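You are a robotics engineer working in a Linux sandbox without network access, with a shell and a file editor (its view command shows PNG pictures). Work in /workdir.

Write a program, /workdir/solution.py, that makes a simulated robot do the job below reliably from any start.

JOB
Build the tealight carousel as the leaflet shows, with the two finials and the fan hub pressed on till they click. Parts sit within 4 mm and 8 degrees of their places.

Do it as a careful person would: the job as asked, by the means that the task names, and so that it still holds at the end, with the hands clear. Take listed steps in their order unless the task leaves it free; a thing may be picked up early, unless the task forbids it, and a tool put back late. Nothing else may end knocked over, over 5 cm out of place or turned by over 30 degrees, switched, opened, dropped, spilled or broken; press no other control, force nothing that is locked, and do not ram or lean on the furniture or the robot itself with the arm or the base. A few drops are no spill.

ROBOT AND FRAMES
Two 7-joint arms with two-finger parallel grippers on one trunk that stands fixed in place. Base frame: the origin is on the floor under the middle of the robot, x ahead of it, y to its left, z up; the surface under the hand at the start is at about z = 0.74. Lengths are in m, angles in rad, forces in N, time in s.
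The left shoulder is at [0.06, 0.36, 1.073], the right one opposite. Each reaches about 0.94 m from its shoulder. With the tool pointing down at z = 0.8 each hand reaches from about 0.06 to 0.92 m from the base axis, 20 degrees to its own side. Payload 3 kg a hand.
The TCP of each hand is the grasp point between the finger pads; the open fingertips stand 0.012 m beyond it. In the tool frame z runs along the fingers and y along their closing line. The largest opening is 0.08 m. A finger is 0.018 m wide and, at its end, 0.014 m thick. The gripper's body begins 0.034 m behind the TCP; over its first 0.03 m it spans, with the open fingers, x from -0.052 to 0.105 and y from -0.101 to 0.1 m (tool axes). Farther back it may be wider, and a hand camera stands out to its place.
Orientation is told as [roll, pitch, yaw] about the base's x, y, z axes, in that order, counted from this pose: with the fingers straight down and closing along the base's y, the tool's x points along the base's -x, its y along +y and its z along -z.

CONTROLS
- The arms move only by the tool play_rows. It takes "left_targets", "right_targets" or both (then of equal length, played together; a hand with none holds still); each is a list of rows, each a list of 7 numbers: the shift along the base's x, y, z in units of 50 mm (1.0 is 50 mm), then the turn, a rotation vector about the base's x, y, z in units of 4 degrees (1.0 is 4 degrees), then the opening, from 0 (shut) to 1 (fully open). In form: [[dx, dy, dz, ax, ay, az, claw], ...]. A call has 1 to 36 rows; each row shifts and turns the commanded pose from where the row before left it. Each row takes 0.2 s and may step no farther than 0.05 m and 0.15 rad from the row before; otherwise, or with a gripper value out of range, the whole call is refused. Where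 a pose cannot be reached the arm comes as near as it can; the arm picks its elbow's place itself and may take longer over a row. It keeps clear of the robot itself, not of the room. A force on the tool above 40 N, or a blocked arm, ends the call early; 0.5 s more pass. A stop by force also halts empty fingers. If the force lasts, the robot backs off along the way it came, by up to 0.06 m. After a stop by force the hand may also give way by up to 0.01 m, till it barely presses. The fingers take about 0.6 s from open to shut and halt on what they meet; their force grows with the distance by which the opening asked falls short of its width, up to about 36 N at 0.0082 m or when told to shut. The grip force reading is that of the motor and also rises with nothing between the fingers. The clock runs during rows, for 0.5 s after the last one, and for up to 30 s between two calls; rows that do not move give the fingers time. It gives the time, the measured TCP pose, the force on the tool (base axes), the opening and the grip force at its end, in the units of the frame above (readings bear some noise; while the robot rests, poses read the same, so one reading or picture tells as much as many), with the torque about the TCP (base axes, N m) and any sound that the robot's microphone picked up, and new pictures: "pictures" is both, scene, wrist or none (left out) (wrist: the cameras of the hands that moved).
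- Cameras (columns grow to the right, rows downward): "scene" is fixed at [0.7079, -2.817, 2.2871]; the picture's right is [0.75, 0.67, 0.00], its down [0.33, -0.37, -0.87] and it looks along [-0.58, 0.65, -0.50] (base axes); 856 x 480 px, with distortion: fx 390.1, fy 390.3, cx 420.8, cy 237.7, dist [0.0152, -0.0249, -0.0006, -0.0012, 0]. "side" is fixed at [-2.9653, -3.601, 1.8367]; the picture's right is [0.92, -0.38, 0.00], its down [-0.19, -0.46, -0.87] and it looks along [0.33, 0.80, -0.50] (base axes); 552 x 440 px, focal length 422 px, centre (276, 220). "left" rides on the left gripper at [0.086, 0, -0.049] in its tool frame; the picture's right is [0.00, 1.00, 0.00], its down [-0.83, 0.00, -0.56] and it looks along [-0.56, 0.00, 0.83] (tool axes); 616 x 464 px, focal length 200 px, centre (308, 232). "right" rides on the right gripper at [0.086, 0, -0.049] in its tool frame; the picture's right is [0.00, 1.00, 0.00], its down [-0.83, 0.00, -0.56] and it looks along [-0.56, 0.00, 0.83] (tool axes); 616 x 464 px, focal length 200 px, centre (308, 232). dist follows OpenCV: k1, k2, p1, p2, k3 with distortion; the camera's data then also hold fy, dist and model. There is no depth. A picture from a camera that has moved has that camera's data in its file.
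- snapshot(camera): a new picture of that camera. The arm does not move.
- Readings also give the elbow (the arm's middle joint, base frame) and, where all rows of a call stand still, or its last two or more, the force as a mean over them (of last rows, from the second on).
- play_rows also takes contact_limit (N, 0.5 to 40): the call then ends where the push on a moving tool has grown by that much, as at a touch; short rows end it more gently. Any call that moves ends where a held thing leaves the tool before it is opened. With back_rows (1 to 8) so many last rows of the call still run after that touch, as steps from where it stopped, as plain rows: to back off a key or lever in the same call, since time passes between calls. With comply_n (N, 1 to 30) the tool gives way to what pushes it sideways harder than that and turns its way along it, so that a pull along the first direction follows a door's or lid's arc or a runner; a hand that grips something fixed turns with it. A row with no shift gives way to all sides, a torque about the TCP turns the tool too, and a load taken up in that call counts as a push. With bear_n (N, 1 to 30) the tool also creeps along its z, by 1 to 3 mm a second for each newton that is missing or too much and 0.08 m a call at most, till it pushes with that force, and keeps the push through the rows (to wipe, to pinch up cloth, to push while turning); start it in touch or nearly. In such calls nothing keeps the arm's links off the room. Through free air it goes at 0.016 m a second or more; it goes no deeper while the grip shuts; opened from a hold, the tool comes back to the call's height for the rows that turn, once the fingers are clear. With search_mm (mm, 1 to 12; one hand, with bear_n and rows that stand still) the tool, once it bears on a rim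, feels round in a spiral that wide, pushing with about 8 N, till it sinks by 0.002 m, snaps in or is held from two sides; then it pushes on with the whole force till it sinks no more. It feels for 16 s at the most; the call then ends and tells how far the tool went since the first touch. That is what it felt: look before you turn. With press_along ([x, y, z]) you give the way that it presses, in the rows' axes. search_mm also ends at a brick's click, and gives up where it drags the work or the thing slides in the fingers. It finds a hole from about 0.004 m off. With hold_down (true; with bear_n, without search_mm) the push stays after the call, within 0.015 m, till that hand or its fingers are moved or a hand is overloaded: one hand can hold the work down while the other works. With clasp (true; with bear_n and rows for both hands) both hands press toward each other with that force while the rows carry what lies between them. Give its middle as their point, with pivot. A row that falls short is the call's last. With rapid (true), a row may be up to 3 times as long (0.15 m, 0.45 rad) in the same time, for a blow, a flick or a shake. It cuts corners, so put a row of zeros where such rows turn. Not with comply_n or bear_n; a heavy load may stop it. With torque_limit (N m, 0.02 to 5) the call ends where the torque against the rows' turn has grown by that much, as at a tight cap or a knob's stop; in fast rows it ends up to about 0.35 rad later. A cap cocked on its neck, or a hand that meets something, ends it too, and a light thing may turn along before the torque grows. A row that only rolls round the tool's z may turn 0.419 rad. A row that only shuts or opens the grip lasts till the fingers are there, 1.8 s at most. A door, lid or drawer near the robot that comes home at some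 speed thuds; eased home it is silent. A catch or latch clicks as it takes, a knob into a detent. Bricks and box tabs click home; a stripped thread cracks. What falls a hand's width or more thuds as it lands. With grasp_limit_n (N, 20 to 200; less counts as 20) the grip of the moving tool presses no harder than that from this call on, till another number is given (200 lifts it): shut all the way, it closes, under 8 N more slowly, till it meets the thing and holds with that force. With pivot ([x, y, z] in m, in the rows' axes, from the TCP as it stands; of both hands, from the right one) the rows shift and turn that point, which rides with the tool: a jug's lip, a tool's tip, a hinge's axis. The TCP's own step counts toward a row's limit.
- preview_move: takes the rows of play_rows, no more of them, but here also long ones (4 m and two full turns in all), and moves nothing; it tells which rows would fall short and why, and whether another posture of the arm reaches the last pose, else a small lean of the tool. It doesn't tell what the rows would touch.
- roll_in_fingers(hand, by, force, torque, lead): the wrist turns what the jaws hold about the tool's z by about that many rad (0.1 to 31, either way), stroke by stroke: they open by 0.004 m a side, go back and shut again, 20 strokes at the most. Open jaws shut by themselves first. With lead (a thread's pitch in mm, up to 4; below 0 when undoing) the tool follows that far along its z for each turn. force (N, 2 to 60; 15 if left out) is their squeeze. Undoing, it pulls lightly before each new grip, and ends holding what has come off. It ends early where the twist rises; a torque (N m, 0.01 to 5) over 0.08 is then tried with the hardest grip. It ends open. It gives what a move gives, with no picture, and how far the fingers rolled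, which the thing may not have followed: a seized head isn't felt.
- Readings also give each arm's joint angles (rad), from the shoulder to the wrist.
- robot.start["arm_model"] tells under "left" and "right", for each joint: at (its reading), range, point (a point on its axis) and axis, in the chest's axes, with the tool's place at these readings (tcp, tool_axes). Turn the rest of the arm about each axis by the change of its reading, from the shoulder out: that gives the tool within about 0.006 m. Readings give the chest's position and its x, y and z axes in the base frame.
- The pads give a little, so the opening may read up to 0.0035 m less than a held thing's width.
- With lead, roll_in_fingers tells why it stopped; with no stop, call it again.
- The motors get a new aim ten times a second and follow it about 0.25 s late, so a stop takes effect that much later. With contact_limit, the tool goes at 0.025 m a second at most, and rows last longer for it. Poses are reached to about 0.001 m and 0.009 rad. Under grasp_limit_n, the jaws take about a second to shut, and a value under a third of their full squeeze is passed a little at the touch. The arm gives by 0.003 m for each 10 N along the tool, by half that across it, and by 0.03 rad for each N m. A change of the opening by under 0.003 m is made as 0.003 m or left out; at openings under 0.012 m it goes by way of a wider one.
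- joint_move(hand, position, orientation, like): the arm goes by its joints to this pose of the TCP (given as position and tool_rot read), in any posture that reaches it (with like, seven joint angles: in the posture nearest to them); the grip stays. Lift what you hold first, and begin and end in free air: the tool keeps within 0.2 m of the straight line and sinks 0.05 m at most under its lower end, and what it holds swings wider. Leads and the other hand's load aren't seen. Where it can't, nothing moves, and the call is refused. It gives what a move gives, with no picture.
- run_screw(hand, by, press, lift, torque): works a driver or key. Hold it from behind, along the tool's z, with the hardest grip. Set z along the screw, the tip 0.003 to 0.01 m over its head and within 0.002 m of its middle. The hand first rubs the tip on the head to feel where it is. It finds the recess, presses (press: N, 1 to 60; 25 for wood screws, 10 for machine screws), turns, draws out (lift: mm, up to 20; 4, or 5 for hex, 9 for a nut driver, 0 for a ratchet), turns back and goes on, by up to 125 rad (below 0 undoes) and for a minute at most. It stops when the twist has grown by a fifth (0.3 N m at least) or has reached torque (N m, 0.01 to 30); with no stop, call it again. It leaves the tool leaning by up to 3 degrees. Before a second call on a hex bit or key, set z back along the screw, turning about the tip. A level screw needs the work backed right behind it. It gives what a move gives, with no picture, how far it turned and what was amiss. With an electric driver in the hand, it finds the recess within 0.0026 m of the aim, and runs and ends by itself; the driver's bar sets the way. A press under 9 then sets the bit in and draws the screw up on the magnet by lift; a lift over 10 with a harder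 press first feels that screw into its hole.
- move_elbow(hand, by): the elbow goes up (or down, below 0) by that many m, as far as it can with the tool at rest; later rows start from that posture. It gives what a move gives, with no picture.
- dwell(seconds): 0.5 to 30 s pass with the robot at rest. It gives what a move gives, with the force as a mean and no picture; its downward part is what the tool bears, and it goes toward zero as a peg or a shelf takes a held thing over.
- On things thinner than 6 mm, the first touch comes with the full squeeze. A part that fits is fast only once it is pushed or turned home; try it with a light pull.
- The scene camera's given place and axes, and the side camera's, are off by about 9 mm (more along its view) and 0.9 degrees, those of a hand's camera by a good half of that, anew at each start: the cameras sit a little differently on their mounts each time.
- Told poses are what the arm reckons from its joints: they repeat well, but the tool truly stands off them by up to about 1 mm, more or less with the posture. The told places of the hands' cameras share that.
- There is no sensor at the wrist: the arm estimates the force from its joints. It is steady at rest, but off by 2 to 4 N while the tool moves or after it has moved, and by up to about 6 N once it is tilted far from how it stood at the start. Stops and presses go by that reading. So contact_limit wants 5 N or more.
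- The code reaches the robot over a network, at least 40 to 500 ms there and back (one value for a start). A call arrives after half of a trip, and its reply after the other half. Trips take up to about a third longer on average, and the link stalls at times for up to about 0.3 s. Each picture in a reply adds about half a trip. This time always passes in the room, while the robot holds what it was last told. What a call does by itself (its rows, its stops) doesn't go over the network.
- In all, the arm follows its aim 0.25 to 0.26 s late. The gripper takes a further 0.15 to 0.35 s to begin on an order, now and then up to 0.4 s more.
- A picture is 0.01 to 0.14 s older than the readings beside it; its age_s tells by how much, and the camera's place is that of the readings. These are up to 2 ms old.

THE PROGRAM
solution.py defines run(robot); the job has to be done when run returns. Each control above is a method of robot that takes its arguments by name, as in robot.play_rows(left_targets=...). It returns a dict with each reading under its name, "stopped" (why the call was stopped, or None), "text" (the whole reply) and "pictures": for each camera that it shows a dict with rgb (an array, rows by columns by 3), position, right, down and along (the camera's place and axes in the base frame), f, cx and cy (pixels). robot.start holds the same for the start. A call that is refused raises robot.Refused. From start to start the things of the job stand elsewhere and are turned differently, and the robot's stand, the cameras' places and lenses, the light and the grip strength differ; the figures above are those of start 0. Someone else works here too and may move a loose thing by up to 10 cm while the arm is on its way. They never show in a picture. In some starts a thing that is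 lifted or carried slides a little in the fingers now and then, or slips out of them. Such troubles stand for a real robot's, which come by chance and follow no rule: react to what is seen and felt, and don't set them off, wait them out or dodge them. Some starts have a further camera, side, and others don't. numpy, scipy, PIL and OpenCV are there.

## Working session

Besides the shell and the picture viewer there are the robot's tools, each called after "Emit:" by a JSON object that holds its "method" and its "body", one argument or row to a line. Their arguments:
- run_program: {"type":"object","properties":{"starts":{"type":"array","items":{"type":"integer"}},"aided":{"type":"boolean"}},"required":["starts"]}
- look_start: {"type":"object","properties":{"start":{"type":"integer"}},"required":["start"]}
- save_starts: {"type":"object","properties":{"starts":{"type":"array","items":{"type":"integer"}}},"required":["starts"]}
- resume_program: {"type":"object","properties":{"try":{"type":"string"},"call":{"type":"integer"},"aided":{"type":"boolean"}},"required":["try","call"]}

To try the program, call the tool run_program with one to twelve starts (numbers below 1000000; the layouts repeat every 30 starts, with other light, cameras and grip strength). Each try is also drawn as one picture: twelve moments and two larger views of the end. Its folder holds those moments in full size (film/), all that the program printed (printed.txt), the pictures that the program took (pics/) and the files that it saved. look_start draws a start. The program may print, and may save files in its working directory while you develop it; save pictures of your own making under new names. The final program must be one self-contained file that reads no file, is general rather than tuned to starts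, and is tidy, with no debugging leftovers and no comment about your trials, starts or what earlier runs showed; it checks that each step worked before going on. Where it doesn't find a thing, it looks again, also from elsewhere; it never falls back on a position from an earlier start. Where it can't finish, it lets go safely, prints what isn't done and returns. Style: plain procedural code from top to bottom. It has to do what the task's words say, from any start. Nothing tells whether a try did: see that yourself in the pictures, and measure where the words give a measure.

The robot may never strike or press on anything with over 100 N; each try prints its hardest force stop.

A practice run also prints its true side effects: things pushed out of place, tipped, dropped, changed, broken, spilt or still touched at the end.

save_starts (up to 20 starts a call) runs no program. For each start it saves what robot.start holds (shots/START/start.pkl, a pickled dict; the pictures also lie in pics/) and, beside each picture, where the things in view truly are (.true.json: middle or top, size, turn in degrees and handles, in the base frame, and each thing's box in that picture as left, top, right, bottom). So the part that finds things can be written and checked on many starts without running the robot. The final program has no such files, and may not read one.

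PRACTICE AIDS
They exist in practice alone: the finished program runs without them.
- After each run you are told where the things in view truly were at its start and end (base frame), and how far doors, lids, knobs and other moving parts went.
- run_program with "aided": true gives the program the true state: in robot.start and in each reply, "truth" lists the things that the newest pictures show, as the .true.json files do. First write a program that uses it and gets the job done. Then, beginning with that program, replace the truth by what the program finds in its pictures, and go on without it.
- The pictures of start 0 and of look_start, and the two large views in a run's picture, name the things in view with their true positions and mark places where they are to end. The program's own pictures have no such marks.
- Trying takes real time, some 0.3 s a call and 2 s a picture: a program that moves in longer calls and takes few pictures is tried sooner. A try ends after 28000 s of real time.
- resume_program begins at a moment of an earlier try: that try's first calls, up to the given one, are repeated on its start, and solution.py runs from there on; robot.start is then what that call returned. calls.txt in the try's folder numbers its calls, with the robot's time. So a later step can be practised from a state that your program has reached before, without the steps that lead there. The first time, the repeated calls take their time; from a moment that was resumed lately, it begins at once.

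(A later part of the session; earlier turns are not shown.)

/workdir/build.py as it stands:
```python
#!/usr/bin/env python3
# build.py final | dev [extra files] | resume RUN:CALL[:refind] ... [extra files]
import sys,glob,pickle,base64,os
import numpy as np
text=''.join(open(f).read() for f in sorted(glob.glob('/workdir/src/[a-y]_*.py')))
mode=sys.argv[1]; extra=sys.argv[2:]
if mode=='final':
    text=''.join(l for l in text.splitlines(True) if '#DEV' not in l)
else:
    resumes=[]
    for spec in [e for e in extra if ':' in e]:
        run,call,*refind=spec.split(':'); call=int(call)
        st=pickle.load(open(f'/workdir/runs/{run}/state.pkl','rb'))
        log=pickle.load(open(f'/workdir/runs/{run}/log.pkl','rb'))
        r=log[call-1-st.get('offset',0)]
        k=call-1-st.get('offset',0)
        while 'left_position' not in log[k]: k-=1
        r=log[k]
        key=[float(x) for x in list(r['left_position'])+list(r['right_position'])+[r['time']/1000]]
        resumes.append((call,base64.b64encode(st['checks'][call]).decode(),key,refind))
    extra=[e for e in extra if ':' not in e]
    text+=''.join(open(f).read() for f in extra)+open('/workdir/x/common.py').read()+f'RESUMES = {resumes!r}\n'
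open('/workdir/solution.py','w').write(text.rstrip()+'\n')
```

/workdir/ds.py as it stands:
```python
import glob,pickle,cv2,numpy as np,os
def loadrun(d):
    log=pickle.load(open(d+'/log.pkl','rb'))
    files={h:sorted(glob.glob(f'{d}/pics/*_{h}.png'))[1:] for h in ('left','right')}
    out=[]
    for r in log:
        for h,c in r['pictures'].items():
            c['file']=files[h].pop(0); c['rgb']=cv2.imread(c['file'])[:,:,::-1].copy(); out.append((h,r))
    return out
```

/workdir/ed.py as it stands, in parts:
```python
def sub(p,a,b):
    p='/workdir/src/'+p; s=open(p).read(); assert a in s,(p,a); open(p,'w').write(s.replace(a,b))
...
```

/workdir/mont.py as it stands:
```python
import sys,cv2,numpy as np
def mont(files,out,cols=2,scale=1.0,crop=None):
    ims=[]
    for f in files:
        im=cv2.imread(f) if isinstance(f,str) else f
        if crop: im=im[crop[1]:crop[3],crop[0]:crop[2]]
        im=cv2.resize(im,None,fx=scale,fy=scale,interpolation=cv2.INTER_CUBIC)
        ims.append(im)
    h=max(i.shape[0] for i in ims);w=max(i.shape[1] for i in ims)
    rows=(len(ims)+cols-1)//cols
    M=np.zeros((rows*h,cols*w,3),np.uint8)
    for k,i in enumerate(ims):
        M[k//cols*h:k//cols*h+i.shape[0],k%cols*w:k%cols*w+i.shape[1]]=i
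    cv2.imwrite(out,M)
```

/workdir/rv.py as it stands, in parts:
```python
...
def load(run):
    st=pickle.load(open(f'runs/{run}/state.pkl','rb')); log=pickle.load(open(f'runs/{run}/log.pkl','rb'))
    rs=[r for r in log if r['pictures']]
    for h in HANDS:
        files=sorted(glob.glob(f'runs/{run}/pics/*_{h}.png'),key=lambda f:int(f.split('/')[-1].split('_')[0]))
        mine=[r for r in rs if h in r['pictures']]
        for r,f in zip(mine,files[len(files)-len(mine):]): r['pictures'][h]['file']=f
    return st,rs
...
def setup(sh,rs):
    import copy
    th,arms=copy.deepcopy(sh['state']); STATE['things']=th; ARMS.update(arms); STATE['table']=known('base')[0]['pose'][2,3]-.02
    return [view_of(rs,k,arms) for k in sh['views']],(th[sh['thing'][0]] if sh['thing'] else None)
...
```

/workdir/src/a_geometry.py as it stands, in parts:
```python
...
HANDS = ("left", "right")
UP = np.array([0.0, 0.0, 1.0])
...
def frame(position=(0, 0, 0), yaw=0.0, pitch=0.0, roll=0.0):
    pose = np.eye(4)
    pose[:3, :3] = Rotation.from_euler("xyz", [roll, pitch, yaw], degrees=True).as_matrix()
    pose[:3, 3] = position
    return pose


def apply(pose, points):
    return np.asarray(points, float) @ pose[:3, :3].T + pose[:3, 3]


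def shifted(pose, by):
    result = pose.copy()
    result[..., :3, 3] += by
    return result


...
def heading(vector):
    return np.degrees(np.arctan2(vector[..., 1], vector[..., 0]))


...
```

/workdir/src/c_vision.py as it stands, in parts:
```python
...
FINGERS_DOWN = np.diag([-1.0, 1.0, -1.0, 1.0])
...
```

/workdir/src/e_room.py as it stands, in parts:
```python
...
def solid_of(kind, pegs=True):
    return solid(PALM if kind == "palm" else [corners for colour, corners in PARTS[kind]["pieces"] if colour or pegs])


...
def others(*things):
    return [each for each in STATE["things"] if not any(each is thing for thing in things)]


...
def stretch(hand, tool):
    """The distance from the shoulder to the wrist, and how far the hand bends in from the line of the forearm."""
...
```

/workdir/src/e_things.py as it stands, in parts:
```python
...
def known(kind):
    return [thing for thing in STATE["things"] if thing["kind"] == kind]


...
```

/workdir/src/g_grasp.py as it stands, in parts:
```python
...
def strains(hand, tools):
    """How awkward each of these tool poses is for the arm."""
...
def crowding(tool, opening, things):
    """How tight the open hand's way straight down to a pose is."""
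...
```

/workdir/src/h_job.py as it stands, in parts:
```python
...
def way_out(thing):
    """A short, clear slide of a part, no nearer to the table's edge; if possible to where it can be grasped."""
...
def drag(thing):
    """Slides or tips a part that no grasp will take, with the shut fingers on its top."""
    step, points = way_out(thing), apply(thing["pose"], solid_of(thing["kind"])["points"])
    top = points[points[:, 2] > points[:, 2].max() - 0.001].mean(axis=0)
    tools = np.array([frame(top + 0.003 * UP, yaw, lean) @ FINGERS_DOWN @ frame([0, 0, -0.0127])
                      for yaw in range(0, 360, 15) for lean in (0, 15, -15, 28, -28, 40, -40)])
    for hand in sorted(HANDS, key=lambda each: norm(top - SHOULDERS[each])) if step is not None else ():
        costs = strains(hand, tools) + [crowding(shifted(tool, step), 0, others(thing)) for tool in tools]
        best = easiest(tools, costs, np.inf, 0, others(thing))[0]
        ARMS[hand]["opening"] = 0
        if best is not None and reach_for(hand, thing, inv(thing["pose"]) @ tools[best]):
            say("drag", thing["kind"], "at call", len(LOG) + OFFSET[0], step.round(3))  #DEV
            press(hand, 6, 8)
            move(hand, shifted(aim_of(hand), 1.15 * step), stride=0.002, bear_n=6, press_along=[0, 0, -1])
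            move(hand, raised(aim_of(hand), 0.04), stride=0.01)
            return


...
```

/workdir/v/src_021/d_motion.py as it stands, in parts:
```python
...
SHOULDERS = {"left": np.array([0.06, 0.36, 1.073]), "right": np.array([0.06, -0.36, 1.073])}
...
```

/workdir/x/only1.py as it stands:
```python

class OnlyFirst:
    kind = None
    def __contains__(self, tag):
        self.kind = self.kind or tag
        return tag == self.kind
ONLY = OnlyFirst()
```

```bash
cd /workdir; grep -vE "^   (shown|spin)|  cand" runs/030_start124/notes.txt | cut -c1-210 | head -120; echo; grep -vE "^   (shown|spin)" runs/033_start120/notes.txt | cut -c1-230 | grep -v "^  #" | head -60
```

```text
  #612 p l 29  t=1084.1 [0.322, 0.5843, 1.0493] [0.4, -0.1, -90.2] F [0.2, 0.3, -0.9] w 0.0801 0.0    
  #613 p l 16  t=1088.3 [0.3305, 0.55, 1.0502] [-0.1, 0.1, 0.1] F [1.4, 2.7, -0.3] w 0.0801 0.0    
  #614 m l 0 {'hand': 'left', 'by': 0.2} t=1089.8 [0.3307, 0.5495, 1.0499] [-0.1, 0.1, 0.0] F [2.1, 0.9, -0.8] w 0.0801 0.0  {'left hand out of reach, approached as far as the arm can': 'row 1'} [-0.073, 0.3209
  #616 p r 26  t=1096.4 [0.5271, -0.0418, 0.916] [0.1, -0.1, -58.7] F [0.4, -2.5, 2.3] w 0.0801 0.2    
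  #617 p r 2  t=1097.4 [0.5273, -0.0421, 0.9161] [0.1, -0.1, -58.7] F [0.0, -2.3, 1.9] w 0.0801 0.1    PIC0
  #619 p r 16  t=1101.7 [0.5192, -0.0745, 0.9162] [-0.3, -0.2, 31.7] F [-0.6, 1.0, 0.6] w 0.0801 0.0    
  #620 p r 2  t=1102.8 [0.5193, -0.0746, 0.9162] [-0.3, -0.2, 31.6] F [-0.6, 1.0, 0.3] w 0.0801 0.0    PIC1
  #622 p r 16  t=1107.1 [0.5511, -0.083, 0.9158] [-0.1, 0.2, 121.7] F [-1.1, -4.5, 0.0] w 0.0801 0.0    
  #623 p r 2  t=1108.1 [0.5511, -0.083, 0.9159] [-0.2, 0.2, 121.7] F [-1.2, -4.6, 0.0] w 0.0801 0.1    PIC2
  #625 p r 16  t=1112.4 [0.5596, -0.049, 0.9155] [0.0, 0.0, -147.8] F [0.6, -1.3, -0.5] w 0.0801 0.1    
  #626 p r 2  t=1113.5 [0.5596, -0.0491, 0.9155] [0.0, 0.0, -147.9] F [0.5, -1.3, -0.5] w 0.0801 0.1    PIC3
searched [0.5393, -0.0622, 0.7686] 4 {'hub': 1, 'finial': 2, 'tree': 3, 'turntable': 1, 'pillar': 2, 'beam': 1, 'vane': 6, 'tealight': 4}
CHECKPOINT 626 hub real 400
choose hub roll 0 inf
choose hub roll 0 5.12 right [0.546, -0.058, 0.768, 20.8, 11.52, -1.166] [0.7, -0.384, 0.791, 61.138, -36.967, -2.566] tilt 98
  #627 m r 0 {'hand': 'right', 'by': 0.2} t=1139.3 [0.5593, -0.0494, 0.9156] [-0.2, -0.1, -147.9] F [-0.5, 1.8, -1.4] w 0.0801 0.2  {'right hand out of reach, approached as far as the arm can': 'row 1'} [0.2369
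  #631 p r 30  t=1147.1 [0.6138, -0.0104, 0.9117] [-0.9, 11.6, 20.8] F [-1.1, -1.0, -0.3] w 0.07 0.2    
  #632 p r 2  t=1148.3 [0.6139, -0.0102, 0.912] [-1.0, 11.6, 20.8] F [-0.9, -1.1, -0.2] w 0.07 0.1    PIC4
  #634 p r 11  t=1151.5 [0.5469, -0.0589, 0.827] [-0.9, 11.7, 20.8] F [0.7, -0.3, 0.5] w 0.07 0.2    
  #635 p r 2  t=1152.6 [0.5468, -0.059, 0.8274] [-0.9, 11.6, 20.8] F [0.7, 0.0, 0.6] w 0.07 0.0    PIC5
locate hub 2 0.91 [0.5, -0.2, -0.3, 2.1, 1.6, 0.2] [0.5364, -0.0623, 0.7789] tilt 147.2
  #637 p r 6  t=1154.9 [0.5458, -0.0587, 0.7969] [1.2, 12.2, 21.2] F [1.7, -0.4, 1.2] w 0.07 0.0    
  #638 p r 6 {'contact_limit': 7} t=1156.7 [0.5462, -0.0583, 0.7668] [1.2, 12.2, 21.2] F [-0.2, -1.1, 1.5] w 0.07 0.0    
  #639 p r 2  t=1158.7 [0.5462, -0.0583, 0.7668] [1.1, 12.2, 21.2] F [0.1, -1.0, 1.4] w 0.0581 45.0    
  #640 p r 5  t=1160.4 [0.5461, -0.0584, 0.7827] [1.1, 12.2, 21.2] F [-0.2, 1.5, -1.7] w 0.0581 45.0    
  #642 p r 22  t=1165.8 [0.6993, -0.3834, 0.8212] [-2.9, -37.0, 61.5] F [0.1, -2.2, -1.0] w 0.0581 44.8    
  #643 p r 2  t=1166.9 [0.6993, -0.3834, 0.8215] [-2.8, -36.9, 61.5] F [1.1, -2.0, -1.1] w 0.0581 45.3    PIC6
inspect hub 0.95 [0.9, -0.5, 0.1, 1.2, -2.5, 0.7]
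  #644 p r 9 {'contact_limit': 6} t=1169.8 [0.6999, -0.3831, 0.7922] [-2.9, -36.9, 61.5] F [-0.5, -1.2, -0.1] w 0.0581 44.8 stopped in row 9 (right hand): the force on the tool changed by as much as was asked; 
  #645 p r 2  t=1171.1 [0.6999, -0.383, 0.7921] [-2.9, -36.9, 61.5] F [-1.1, -1.0, -0.6] w 0.0703 0.1    
  #646 p r 6  t=1173.0 [0.6994, -0.3837, 0.8267] [-2.9, -36.9, 61.5] F [0.1, -0.9, -2.1] w 0.0703 0.1    
SAY setback hub at call 646 shunt
  #648 p r 33  t=1180.5 [0.6994, -0.3661, 0.9153] [0.4, 0.1, -93.0] F [0.0, -3.6, 0.3] w 0.0801 0.2    
  #649 p r 2  t=1181.6 [0.6994, -0.3661, 0.9153] [0.4, 0.1, -93.0] F [0.1, -3.6, 0.4] w 0.0801 0.0    PIC7
  #651 p r 16  t=1185.8 [0.6759, -0.3898, 0.9155] [0.0, -0.1, -2.8] F [1.0, -0.7, 0.9] w 0.0801 0.1    
  #652 p r 2  t=1186.9 [0.6759, -0.3897, 0.9154] [0.0, -0.1, -2.8] F [0.7, -0.8, 0.9] w 0.0801 0.0    PIC8
  #654 p r 16  t=1191.0 [0.6987, -0.4151, 0.9157] [0.0, 0.0, 87.2] F [-0.5, -0.7, -1.4] w 0.0801 0.0    
  #655 p r 2  t=1192.1 [0.6987, -0.4151, 0.9158] [0.0, 0.0, 87.2] F [-0.6, -0.6, -1.2] w 0.0801 0.0    PIC9
  #657 p r 16  t=1196.3 [0.724, -0.3924, 0.9155] [0.0, -0.3, 177.1] F [0.7, -2.4, 1.4] w 0.0801 0.0    
  #658 p r 2  t=1197.3 [0.724, -0.3924, 0.9156] [0.0, -0.3, 177.1] F [0.6, -2.4, 1.5] w 0.0801 0.0    PIC10
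searched [0.6993, -0.3909, 0.7902] 4 {'hub': 1, 'finial': 2, 'tree': 3, 'turntable': 1, 'pillar': 2, 'beam': 1, 'vane': 6, 'tealight': 4}
CHECKPOINT 658 hub real 448
choose hub roll 0 3.36 right [0.696, -0.38, 0.791, 42.752, 48.086, -19.025] [0.646, -0.019, 0.906, -44.824, -39.87, -0.012] tilt 0
  #662 p r 35  t=1218.0 [0.7314, -0.2932, 0.8129] [-19.3, 48.1, 43.0] F [1.0, 1.1, 2.3] w 0.07 0.1    
  #663 p r 2  t=1219.1 [0.7313, -0.2934, 0.8128] [-19.2, 48.0, 43.1] F [0.7, -0.6, 2.6] w 0.07 0.1    PIC11
  #665 p r 9  t=1221.9 [0.6956, -0.3792, 0.8608] [-19.2, 48.2, 42.7] F [-0.6, -1.4, 0.3] w 0.07 0.1    
  #666 p r 2  t=1223.0 [0.6958, -0.3789, 0.8609] [-19.2, 48.1, 42.7] F [-0.7, -1.4, 0.4] w 0.07 0.1    PIC12
locate hub 2 0.93 [0.5, 0.7, -0.7, -0.1, 0.6, 0.2] [0.6857, -0.3967, 0.7881] tilt 90.0
  #668 p r 7  t=1225.5 [0.6969, -0.3788, 0.8198] [-18.3, 48.6, 43.4] F [-1.5, -2.4, 2.0] w 0.07 0.1    
  #669 p r 6 {'contact_limit': 7} t=1227.3 [0.6966, -0.3784, 0.7899] [-18.2, 48.6, 43.4] F [-1.2, -0.9, 1.0] w 0.07 0.1    
  #670 p r 2  t=1229.1 [0.6965, -0.3784, 0.7899] [-18.2, 48.6, 43.5] F [-1.4, -0.9, 0.9] w 0.0581 44.6    
  #671 p r 5  t=1230.8 [0.6968, -0.3788, 0.8064] [-18.2, 48.6, 43.5] F [0.3, -1.2, -1.2] w 0.0581 44.7    
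  #673 p r 36  t=1239.0 [0.679, 0.0038, 0.967] [0.1, -39.8, -44.8] F [-0.1, -2.3, 2.1] w 0.0581 44.5    
  #674 p r 1  t=1239.9 [0.6791, 0.0037, 0.967] [0.1, -39.8, -44.8] F [0.1, -2.2, 2.1] w 0.0581 45.2    
  #675 p r 2  t=1241.0 [0.6791, 0.0036, 0.9669] [0.1, -39.8, -44.8] F [0.1, -2.2, 2.2] w 0.0581 45.0    PIC13
  #677 p r 7  t=1243.3 [0.646, -0.0192, 0.9451] [-0.1, -40.0, -44.9] F [-1.5, -0.8, 2.4] w 0.0581 44.9    
  #678 p r 2  t=1244.4 [0.646, -0.0191, 0.9451] [-0.1, -40.0, -44.9] F [-1.4, -1.0, 2.3] w 0.0581 44.7    PIC14
inspect hub 0.91 [-0.3, -0.5, -0.4, -0.3, 0.5, 0.2]
pin 0.85 [-1.5454, 2.1363, 0.0]
  #680 p r 6  t=1246.7 [0.6447, -0.0164, 0.9209] [-0.6, -40.3, -44.5] F [1.3, -4.6, 1.8] w 0.0581 45.1    
  #681 p r 2  t=1247.8 [0.6449, -0.0164, 0.9207] [-0.6, -40.3, -44.6] F [1.7, -5.2, 1.7] w 0.0581 44.8    PIC15
inspect hub 0.84 [-0.1, -0.1, 0.1, 0.1, 0.1, -0.1]
pin 0.67 [-0.9673, 0.7116, 0.0]
  #682 p r 2  t=1249.1 [0.6452, -0.0178, 0.9167] [-0.3, -40.7, -44.8] F [-2.2, -1.7, 1.7] w 0.0581 45.2    
over [-0.2, -0.2, 10.7, -0.0, -0.1, -0.1]
  #683 p r 18 {'bear_n': 10, 'press_along': [0, 0, -1]} t=1253.3 [0.6453, -0.0172, 0.9058] [-0.1, -40.6, -44.9] F [-1.4, -1.3, 8.9] w 0.0581 44.8    
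inserted hub [-0.101, 0.3968, -0.1894]
  #684 p r 12 {'bear_n': 15, 'press_along': [0, 0, -1]} t=1256.4 [0.6464, -0.0164, 0.9056] [0.0, -40.7, -44.9] F [-1.2, -3.2, 15.0] w 0.0581 45.3    
  #685 p r 12 {'bear_n': 20, 'press_along': [0, 0, -1]} t=1259.5 [0.6461, -0.0165, 0.9048] [-0.1, -40.7, -44.9] F [-0.5, -2.1, 20.1] w 0.0581 44.9  {'heard': 'snap'}  
  #686 p r 2  t=1261.4 [0.6468, -0.0171, 0.9047] [-0.2, -40.9, -44.8] F [0.2, -0.9, 1.3] w 0.07 0.1    
  #687 p r 6  t=1263.3 [0.645, -0.0181, 0.9317] [-0.2, -40.8, -44.8] F [-1.2, -1.2, -1.3] w 0.07 0.0    
SAY enough

  cand tealight False [278.3915, 257.7782, -3.8464] 0 score 0.95 good 0.87 low 1.4 True
searched [0.9101, 0.2177, 0.7576] 4 {'hub': 1, 'finial': 2, 'tree': 3, 'turntable': 1, 'pillar': 2, 'beam': 1, 'vane': 6, 'tealight': 4}
CHECKPOINT 221 tealight real 124
choose tealight roll 0 inf
choose tealight roll 0 inf
choose tealight roll 11 inf
choose tealight roll 11 inf
choose tealight roll -11 inf
choose tealight roll -11 inf
choose tealight roll 24 inf
choose tealight roll 24 inf
choose tealight roll -24 inf
choose tealight roll -24 inf
choose tealight roll 0 6.18 left [0.896, 0.237, 0.762, -210.0, 30.0, 0.0] [0.628, -0.042, 0.781, -160.0, 30.0, 0.0] tilt 0
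  cand tealight False [278.4042, 257.8288, -3.7996] 0 score 0.95 good 0.88 low 1.4 True
searched [0.9105, 0.2174, 0.7572] 4 {'hub': 1, 'finial': 2, 'tree': 3, 'turntable': 1, 'pillar': 2, 'beam': 1, 'vane': 6, 'tealight': 4}
CHECKPOINT 234 tealight real 139
choose tealight roll 0 inf
choose tealight roll 0 inf
choose tealight roll 11 inf
choose tealight roll 11 inf
choose tealight roll -11 inf
choose tealight roll -11 inf
choose tealight roll 24 inf
choose tealight roll 24 inf
choose tealight roll -24 inf
choose tealight roll -24 inf
choose tealight roll 0 inf
choose tealight roll 0 10.43 left [0.887, 0.211, 0.761, -210.0, 46.0, 0.0] [0.631, -0.047, 0.78, -100.0, 46.0, 0.0] tilt 0
  cand tealight False [278.3197, 258.0384, -3.7514] 0 score 0.95 good 0.86 low 1.5 True
searched [0.9105, 0.2175, 0.7573] 4 {'hub': 1, 'finial': 2, 'tree': 3, 'turntable': 1, 'pillar': 2, 'beam': 1, 'vane': 6, 'tealight': 4}
CHECKPOINT 247 tealight real 153
choose tealight roll 0 inf
choose tealight roll 0 inf
choose tealight roll 11 inf
choose tealight roll 11 inf
choose tealight roll -11 inf
choose tealight roll -11 inf
choose tealight roll 24 inf
choose tealight roll 24 inf
choose tealight roll -24 inf
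choose tealight roll -24 inf
choose tealight roll 0 inf
choose tealight roll 0 inf
choose tealight roll 0 inf
choose tealight roll 0 4.73 left [0.89, 0.23, 0.763, -45.0, -22.0, -0.0] [0.631, -0.037, 0.782, -80.0, -22.0, -0.0] tilt 0
  cand tealight False [278.3247, 257.9192, -3.5789] 0 score 0.95 good 0.88 low 1.7 True
searched [0.9104, 0.2177, 0.7573] 4 {'hub': 1, 'finial': 2, 'tree': 3, 'turntable': 1, 'pillar': 2, 'beam': 1, 'vane': 6, 'tealight': 4}
```

View /workdir/runs/033_start120/film.png

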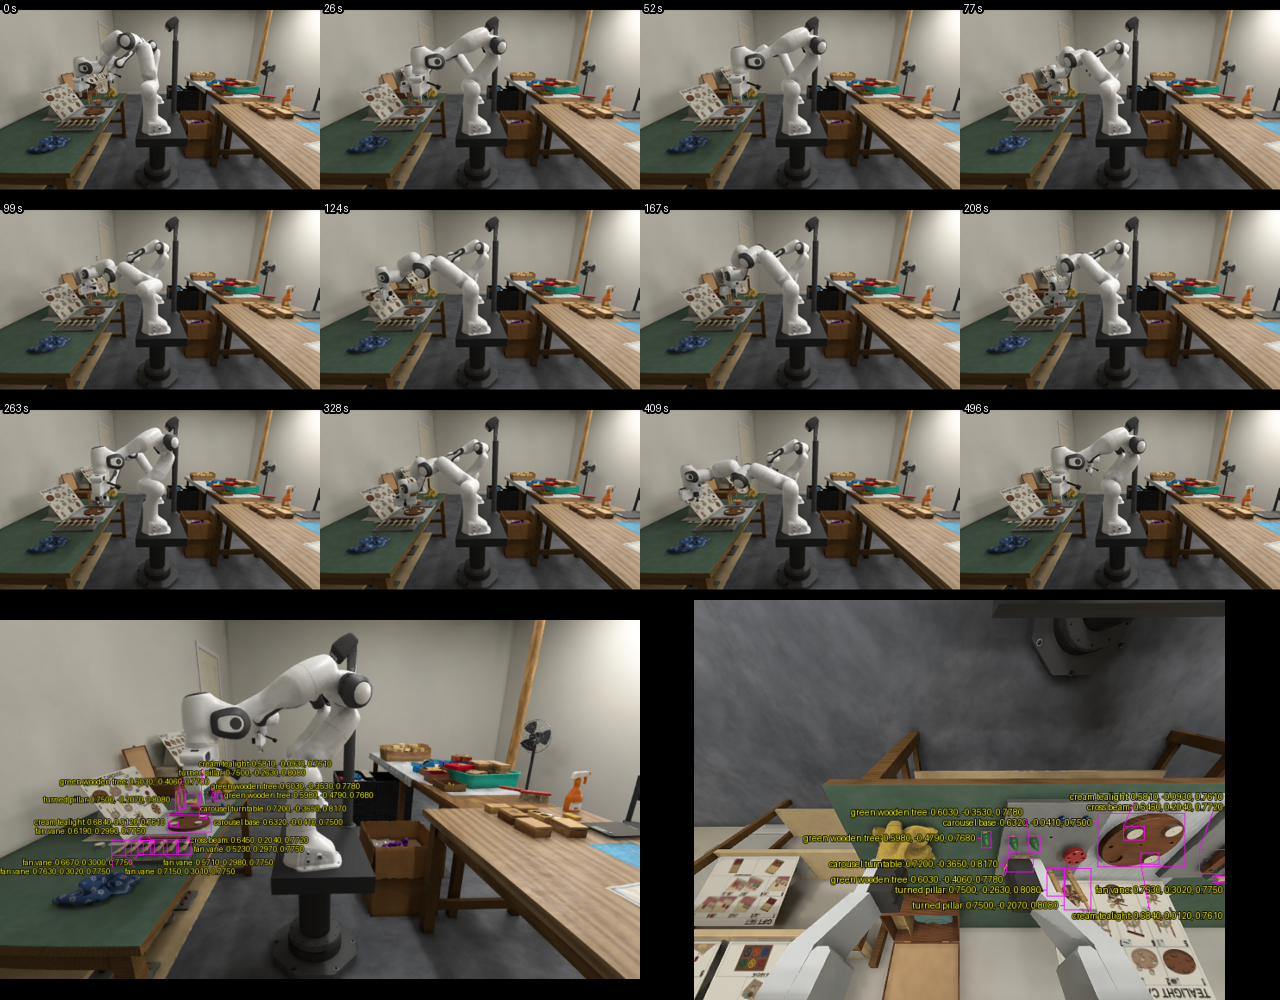

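```bash
cd /workdir && cat t34.py; cat dev.py | head -60; grep -E "^  (#|preview|refused)" runs/033_start120/notes.txt | cut -c1-200 | head -30
```

```text
# replan after recorded searches: t34.py RUN:call:kind
from rv import *
import dev,sys,time
def note(*a):
    if 'choose' in a[0]: print('   ',*[x.round(2).tolist() if isinstance(x,np.ndarray) else x for x in a[1:]])
dev.note=note
for spec in sys.argv[1:]:
    run,call,kind=spec.split(':'); st,rs=load(run)
    sh=min((s for s in st['shots'] if s['tag']=='search' and s['views']),key=lambda s:abs(s['call']-int(call)))
    views,_=setup(sh,rs); centre=np.mean([v['camera'][:3,3] for v in views],0)
    if not missing(kind): STATE['things']=others(known(kind)[-1])
    seek(views,kind,centre,[0.18,0.18]); th=known(kind)[-1]; t=time.time()
    print(spec,(middle_of(th)/MM).round(),round(tilt(th['pose'])))
    for roll,direct in product(ROLLS,(True,False)):
        tg=free_places(kind) if direct else spare_places(th)
        c=tg and choose(th,tg,roll)
        if c: print('   direct',direct,'grasp at',(c[2][:3,3]/MM).round()); break
    print('   %.0fs'%(time.time()-t),flush=True)
import glob,sys,time,pickle
exec(''.join(open(f).read() for f in sorted(glob.glob('/workdir/src/[a-y]_*.py'))))
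from ds import loadrun
from mont import mont
np.set_printoptions(precision=2,suppress=True,linewidth=170)
def draw(view,items,scale=3,pad=25,span=2,gain=None):
    "items: [(part,pose)] ; crop around them, rot180"
    P=np.vstack([o[2] for part,pose in items for o in outlines(view,part,pose)])
    x0,y0=np.clip(P.min(0)-pad,0,[600,450]).astype(int);x1,y1=np.clip(P.max(0)+pad,[x0+8,y0+8],[616,464]).astype(int)
    im=np.clip(view['rgb'][y0:y1,x0:x1,::-1]*(gain or 170/255/view['white'].mean()),0,255).astype('u1')
    if scale>20: scale=scale/max(im.shape[:2])
    im=cv2.resize(im,None,fx=scale,fy=scale,interpolation=cv2.INTER_CUBIC)
    for part,pose in items:
        for o in outlines(view,part,pose):
            for u in o[2]:
                q=((u-[x0,y0]+.5)*scale-.5); cv2.circle(im,(int(q[0]*8),int(q[1]*8)),6,(0,255,255) if sample(view['free'],u[None])[0]>.99 else (255,0,255),-1,cv2.LINE_AA,3)
    return im[::-1,::-1].copy()
def whiteof(views,base):
    pts=apply(base,np.array([0.12*toward(a)-0.02*UP for a in range(0,360,5)]))
    c=np.vstack([sample(v['rgb'],project(v,pts))[sample(v['free'],project(v,pts))>.99] for v in views])
    c=c[np.ptp(np.log(c+5),axis=1)<0.25]
    return np.median(c[c.sum(1)>=np.median(c.sum(1))],0)
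_mv=make_view
def make_view(r,p,h,m,w):
    w=np.array(w,float); return _mv(r,p,h,m,w/255 if w.max()>2 else w)
def dataset(s):
    L=loadrun(f'runs/007_start{s}'); cal=pickle.load(open(f'runs/007_start{s}/cal.pkl','rb'))
    return {h:[make_view(r,r['pictures'][h],h,cal[h][0],cal[h][1]) for hh,r in L if hh==h] for h in HANDS},cal['right'][2]
def rect(view,o,u,v,ur,vr,res=1.0,grid=50):
    a=np.arange(ur[0],ur[1],res)*MM;b=np.arange(vr[1],vr[0],-res)*MM
    A,B=np.meshgrid(a,b)
    px=project(view,np.array(o)+A[...,None]*np.array(u)+B[...,None]*np.array(v))
    im=np.clip(sample(view['rgb'],px)[...,::-1]*170/view['white'][::-1],0,255).astype('u1').copy()
    for k in range(int(np.ceil(ur[0]/grid))*grid,ur[1],grid):
        x=int(round((k-ur[0])/res))
        for m in range(int(np.ceil(vr[0]/grid))*grid,vr[1],grid):
            cv2.drawMarker(im,(x,int(round((vr[1]-m)/res))),(255,255,0),cv2.MARKER_CROSS,5,1)
        cv2.putText(im,str(k),(x-8,im.shape[0]-3),0,0.35,(0,255,255),1)
    for m in range(int(np.ceil(vr[0]/grid))*grid,vr[1],grid):
        cv2.putText(im,str(m),(0,int(round((vr[1]-m)/res))+3),0,0.35,(0,255,255),1)
    return im
def note(*a):
    if VERBOSE: print(*[np.round(x,4).tolist() if isinstance(x,np.ndarray) else x for x in a])
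VERBOSE=True
def record(*a): pass
  #210 p l 36  t=379.0 [0.8438, 0.2285, 0.9367] [0.1, 0.2, 169.9] F [-0.7, -1.0, -0.2] w 0.0798 0.0    
  #211 p l 2  t=380.0 [0.8454, 0.2286, 0.9174] [0.0, 0.2, 170.2] F [-0.9, -0.4, 0.1] w 0.0798 0.2    
  #212 p l 2  t=381.1 [0.8453, 0.2285, 0.9169] [0.1, 0.2, 170.2] F [-0.5, -0.2, 0.0] w 0.0798 0.1    PIC0
  #214 p l 16  t=385.2 [0.8489, 0.2503, 0.9169] [0.0, -0.1, -99.5] F [-0.2, -0.9, -0.2] w 0.0798 0.0    
  #215 p l 2  t=386.3 [0.8489, 0.2503, 0.9168] [0.0, -0.1, -99.5] F [-0.2, -0.8, -0.2] w 0.0798 0.1    PIC1
  #217 p l 16  t=390.4 [0.8454, 0.2287, 0.9168] [-0.1, -0.3, -9.3] F [0.7, -0.8, -0.8] w 0.0798 0.1    
  #218 p l 2  t=391.4 [0.8454, 0.2287, 0.9169] [-0.1, -0.3, -9.3] F [0.7, -0.8, -1.1] w 0.0798 0.1    PIC2
  #220 p l 16  t=395.6 [0.8398, 0.2072, 0.9366] [0.0, 0.0, 80.4] F [-1.5, -0.6, -1.1] w 0.0798 0.0    
  #221 p l 2  t=396.7 [0.8398, 0.2072, 0.9365] [0.0, 0.0, 80.4] F [-1.4, -0.6, -1.2] w 0.0798 0.1    PIC3
  #223 p l 36  t=409.5 [0.8427, 0.2273, 0.9368] [-0.1, 0.2, 170.3] F [0.1, 0.1, -1.8] w 0.0798 0.2    
  #224 p l 2  t=410.6 [0.8455, 0.2289, 0.9166] [0.0, -0.3, 170.5] F [-1.0, -0.5, 0.2] w 0.0798 0.1    
  #225 p l 2  t=411.6 [0.8455, 0.2287, 0.9167] [0.0, -0.3, 170.5] F [-1.0, -0.3, -0.5] w 0.0798 0.0    PIC4
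  #227 p l 16  t=415.8 [0.849, 0.25, 0.9172] [0.2, 0.0, -99.3] F [-0.4, -0.6, -0.8] w 0.0798 0.1    
  #228 p l 2  t=416.8 [0.8489, 0.2501, 0.917] [0.2, 0.0, -99.3] F [-0.4, -0.5, -1.0] w 0.0798 0.0    PIC5
  #230 p l 16  t=420.9 [0.8452, 0.2284, 0.9175] [0.0, -0.2, -9.4] F [0.8, -0.3, -0.6] w 0.0798 0.0    
  #231 p l 2  t=422.0 [0.8452, 0.2284, 0.9175] [0.0, -0.2, -9.4] F [0.8, -0.3, -0.7] w 0.0798 0.1    PIC6
  #233 p l 16  t=426.1 [0.839, 0.2068, 0.9369] [-0.1, 0.1, 80.3] F [-0.4, 0.5, -0.3] w 0.0798 0.1    
  #234 p l 2  t=427.2 [0.839, 0.2068, 0.937] [-0.1, 0.1, 80.3] F [-0.5, 0.6, -0.1] w 0.0798 0.1    PIC7
  #236 p l 36  t=439.3 [0.843, 0.2282, 0.9356] [0.2, 0.2, 170.4] F [-0.6, 0.4, -0.9] w 0.0798 0.0    
  #237 p l 3  t=440.6 [0.8449, 0.2274, 0.9176] [-0.2, -0.4, 170.6] F [0.5, -1.4, 0.7] w 0.0798 0.1    
  #238 p l 2  t=441.7 [0.845, 0.2275, 0.918] [-0.2, -0.3, 170.6] F [0.4, -1.2, 0.9] w 0.0798 0.1    PIC8
  #240 p l 16  t=445.8 [0.8488, 0.2515, 0.917] [-0.1, -0.1, -99.5] F [-0.9, -0.1, 0.5] w 0.0798 0.1    
  #241 p l 2  t=446.9 [0.8488, 0.2515, 0.9171] [-0.1, -0.1, -99.5] F [-1.0, 0.0, 0.3] w 0.0798 0.0    PIC9
  #243 p l 16  t=450.9 [0.8453, 0.228, 0.9173] [-0.1, 0.0, -9.7] F [-0.3, -0.8, -0.3] w 0.0798 0.0    
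  #244 p l 2  t=452.0 [0.8453, 0.228, 0.9173] [-0.1, 0.0, -9.7] F [-0.3, -0.9, -0.2] w 0.0798 0.1    PIC10
  #246 p l 16  t=456.2 [0.8394, 0.2065, 0.9367] [0.1, 0.2, 80.7] F [-0.6, 0.2, 0.3] w 0.0798 0.1    
  #247 p l 2  t=457.2 [0.8394, 0.2067, 0.9367] [0.1, 0.2, 80.7] F [-0.6, 0.3, 0.5] w 0.0798 0.0    PIC11
  #249 p l 36  t=470.4 [0.8439, 0.2292, 0.9364] [0.1, 0.4, 170.4] F [-0.2, 0.0, 0.6] w 0.0798 0.0    
  #250 p l 2  t=471.8 [0.845, 0.2288, 0.9169] [0.1, 0.2, 170.6] F [0.6, 0.3, -0.1] w 0.0798 0.0    
  #251 p l 2  t=472.8 [0.8449, 0.2285, 0.9167] [0.2, 0.1, 170.6] F [0.5, -0.1, -0.4] w 0.0798 0.1    PIC12
```

```bash
cd /workdir && cat rv.py | head -30; cat > t35.py <<'EOF'
from rv import *
import dev
dev.VERBOSE=False
st,rs=load('033_start120')
sh=[s for s in st['shots'] if s['tag']=='search'][0]
views,_=setup(sh,rs)
thing=known('tealight')[-1]; print(thing['pose'][:3,3], known('leaflet')[0]['pose'][:3,3], heading(known('leaflet')[0]['pose'][:,0]))
points=apply(thing["pose"], solid_of(thing["kind"])["points"])
top = points[points[:, 2] > points[:, 2].max() - 0.001].mean(axis=0)
print(way_out(thing))
L=[]
for yaw in range(0,360,15):
  for lean in (0,15,-15,28,-28,40,-40):
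    for roll in (0,12,-12,24,-24):
      t=frame(top + 0.003 * UP, yaw, lean,roll) @ FINGERS_DOWN @ frame([0, 0, -0.0127])
      s=strains('left',t[None])[0]
      if s<np.inf:
        c=crowding(t,0,others(thing))
        if c<np.inf: L.append((round(s+c,2),yaw,lean,roll,round(stretch('left',t)[0],3)))
print(sorted(L))
EOF
python3 t35.py
```

```text
#!/usr/bin/env python3
# rv.py RUN [kind[:tag] | a-b] [size] [cols]: overlays of the fits
from dev import *
def load(run):
    st=pickle.load(open(f'runs/{run}/state.pkl','rb')); log=pickle.load(open(f'runs/{run}/log.pkl','rb'))
    rs=[r for r in log if r['pictures']]
    for h in HANDS:
        files=sorted(glob.glob(f'runs/{run}/pics/*_{h}.png'),key=lambda f:int(f.split('/')[-1].split('_')[0]))
        mine=[r for r in rs if h in r['pictures']]
        for r,f in zip(mine,files[len(files)-len(mine):]): r['pictures'][h]['file']=f
    return st,rs
def view_of(rs,k,arms):
    r=rs[k]; h=list(r['pictures'])[0]; p=r['pictures'][h]
    p['rgb']=cv2.imread(p['file'])[:,:,::-1].copy()
    v=make_view(r,p,h,arms[h]['mount'],arms[h]['white']); v['index']=k
    return v
def setup(sh,rs):
    import copy
    th,arms=copy.deepcopy(sh['state']); STATE['things']=th; ARMS.update(arms); STATE['table']=known('base')[0]['pose'][2,3]-.02
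    return [view_of(rs,k,arms) for k in sh['views']],(th[sh['thing'][0]] if sh['thing'] else None)
if __name__=='__main__':
    run=sys.argv[1]; sel=sys.argv[2]; size=int(sys.argv[3]) if len(sys.argv)>3 else 400; cols=int(sys.argv[4]) if len(sys.argv)>4 else 4
    st,rs=load(run); ims=[]
    for i,sh in enumerate(st['shots']):
        if sel[0].isdigit():
            a,b=map(int,sel.split('-'))
            if not a<=sh['call']<=b: continue
        elif sh['kind']!=sel.split(':')[0] or (':' in sel and sh['tag']!=sel.split(':')[1]): continue
        views,thing=setup(sh,rs)
        if sh['tag']=='locate': views=unhidden(views,thing)
[0.91 0.22 0.74] [ 0.83 -0.04  0.74] -0.5172241140646288
[-0.02  0.    0.  ]
[(np.float64(1.92), 300, -28, 12, np.float64(0.703)), (np.float64(2.6), 150, 40, 12, np.float64(0.7))]
```

```bash
cd /workdir && python3 - <<'EOF'
from ed import *
sub('h_job.py','''    tools = np.array([frame(top + 0.003 * UP, yaw, lean) @ FINGERS_DOWN @ frame([0, 0, -0.0127])
                      for yaw in range(0, 360, 15) for lean in (0, 15, -15, 28, -28, 40, -40)])
    for hand in sorted(HANDS, key=lambda each: norm(top - SHOULDERS[each])) if step is not None else ():
        costs = strains(hand, tools) + [crowding(shifted(tool, step), 0, others(thing)) for tool in tools]
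''','''    if step is None:
        return
    tools = np.array([frame(top + 0.003 * UP, *angles) @ FINGERS_DOWN @ frame([0, 0, -0.0127])
                      for angles in product(range(0, 360, 15), (0, 15, -15, 28, -28, 40, -40), (0, 12, -12))])
    for hand in sorted(HANDS, key=lambda each: norm(top - SHOULDERS[each])):
        costs = [cost + crowding(shifted(tool, step), 0, others(thing)) if cost < np.inf else cost
                 for tool, cost in zip(tools, strains(hand, tools))]
''')
EOF
./build.py resume 025_start126:522 025_start120:208 x/only1.py && python3 -c "import solution"
```

```text
(no output)
```

Emit:
{"method": "resume_program", "body": {
  "try": "025_start120",
  "call": 208
}}

```text
start 120: the program ran to its end; ended at 524 s after 73 calls; force stops 0; side effects: none; picture: runs/034_start120/film.png
truly, at the start (base frame, m): carousel base middle [0.631, -0.041, 0.75], turned -84.0 degrees; carousel turntable middle [0.72, -0.365, 0.817], turned -90.0 degrees; green wooden tree middle [0.598, -0.479, 0.768], turned 2.0 degrees; green wooden tree middle [0.603, -0.353, 0.778], turned -90.0 degrees; green wooden tree middle [0.603, -0.406, 0.778], turned -90.0 degrees; turned pillar middle [0.75, -0.207, 0.808], turned -90.0 degrees; turned pillar middle [0.75, -0.263, 0.808], turned -90.0 degrees; cross beam middle [0.645, 0.204, 0.772], turned 1.0 degrees; fan vane middle [0.523, 0.297, 0.775], turned 91.0 degrees; fan vane middle [0.571, 0.298, 0.775], turned 91.0 degrees; fan vane middle [0.619, 0.299, 0.775], turned 91.0 degrees; fan vane middle [0.667, 0.3, 0.775], turned 91.0 degrees; fan vane middle [0.715, 0.301, 0.775], turned 91.0 degrees; fan vane middle [0.763, 0.302, 0.775], turned 91.0 degrees;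 cream tealight middle [0.521, 0.137, 0.766], turned -14.0 degrees; cream tealight middle [0.583, 0.136, 0.766], turned 160.0 degrees
truly, at the end (base frame, m): carousel base middle [0.632, -0.041, 0.75], turned -84.0 degrees; carousel turntable middle [0.72, -0.365, 0.817], turned -90.0 degrees; green wooden tree middle [0.598, -0.479, 0.768], turned 2.0 degrees; green wooden tree middle [0.603, -0.353, 0.778], turned -90.0 degrees; green wooden tree middle [0.603, -0.406, 0.778], turned -90.0 degrees; turned pillar middle [0.75, -0.207, 0.808], turned -90.0 degrees; turned pillar middle [0.75, -0.263, 0.808], turned -90.0 degrees; cross beam middle [0.645, 0.204, 0.772], turned 1.0 degrees; fan vane middle [0.523, 0.297, 0.775], turned 91.0 degrees; fan vane middle [0.571, 0.298, 0.775], turned 91.0 degrees; fan vane middle [0.619, 0.299, 0.775], turned 91.0 degrees; fan vane middle [0.667, 0.3, 0.775], turned 91.0 degrees; fan vane middle [0.715, 0.301, 0.775], turned 91.0 degrees; fan vane middle [0.763, 0.302, 0.775], turned 91.0 degrees; cream tealight middle [0.581, -0.093, 0.761], turned -37.0 degrees; cream tealight middle [0.684, 0.012, 0.761], turned 167.0 degrees
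drag tealight at call 217 [-0.01   0.017  0.   ]
drag tealight at call 264 [-0.01   0.017  0.   ]
Not done: tealight, turntable, tree, pillar, beam, finial, hub, vane
```

Emit:
{"method": "resume_program", "body": {
  "try": "025_start126",
  "call": 522
}}

```text
start 126: the program ran to its end; ended at 1870 s after 324 calls; force stops 0; side effects: none; picture: runs/035_start126/film.png
truly, at the start (base frame, m): carousel base middle [0.519, 0.015, 0.75], turned -91.0 degrees; carousel turntable middle [0.57, -0.315, 0.817], turned -90.0 degrees; green wooden tree middle [0.453, -0.25, 0.778], turned -90.0 degrees; green wooden tree middle [0.453, -0.303, 0.778], turned -90.0 degrees; green wooden tree middle [0.508, -0.424, 0.768], turned 147.0 degrees; turned pillar middle [0.6, -0.157, 0.808], turned -90.0 degrees; turned pillar middle [0.6, -0.213, 0.808], turned -90.0 degrees; cross beam middle [0.493, 0.246, 0.772], turned -1.0 degrees; fan vane middle [0.375, 0.344, 0.775], turned 89.0 degrees; fan vane middle [0.423, 0.343, 0.775], turned 89.0 degrees; fan vane middle [0.471, 0.342, 0.775], turned 89.0 degrees; fan vane middle [0.519, 0.342, 0.775], turned 89.0 degrees; fan vane middle [0.567, 0.341, 0.775], turned 89.0 degrees; fan vane middle [0.615, 0.34, 0.775], turned 89.0 degrees; cream tealight middle [0.367, 0.181, 0.766], turned 24.0 degrees; cream tealight middle [0.45, 0.139, 0.759], turned 0.0 degrees
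truly, at the end (base frame, m): carousel base middle [0.52, 0.014, 0.75], turned -91.0 degrees; carousel turntable middle [0.57, -0.315, 0.817], turned -90.0 degrees; green wooden tree middle [0.453, -0.25, 0.778], turned -90.0 degrees; green wooden tree middle [0.453, -0.303, 0.778], turned -90.0 degrees; green wooden tree middle [0.508, -0.424, 0.768], turned 147.0 degrees; turned pillar middle [0.6, -0.157, 0.808], turned -90.0 degrees; turned pillar middle [0.6, -0.213, 0.808], turned -90.0 degrees; cross beam middle [0.493, 0.246, 0.772], turned -1.0 degrees; fan vane middle [0.375, 0.344, 0.775], turned 89.0 degrees; fan vane middle [0.423, 0.343, 0.775], turned 89.0 degrees; fan vane middle [0.471, 0.342, 0.775], turned 89.0 degrees; fan vane middle [0.519, 0.342, 0.775], turned 89.0 degrees; fan vane middle [0.567, 0.341, 0.775], turned 89.0 degrees; fan vane middle [0.615, 0.34, 0.775], turned 89.0 degrees; cream tealight middle [0.576, -0.035, 0.761], turned -129.0 degrees; cream tealight middle [0.464, 0.062, 0.761], turned -4.0 degrees
setback tealight at call 554 shunt
unfold left at call 571 [ 2.84 -0.56 -2.09  2.08 -0.65  0.87  2.04]
setback tealight at call 591 shunt
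setback tealight at call 807 shunt
enough
```

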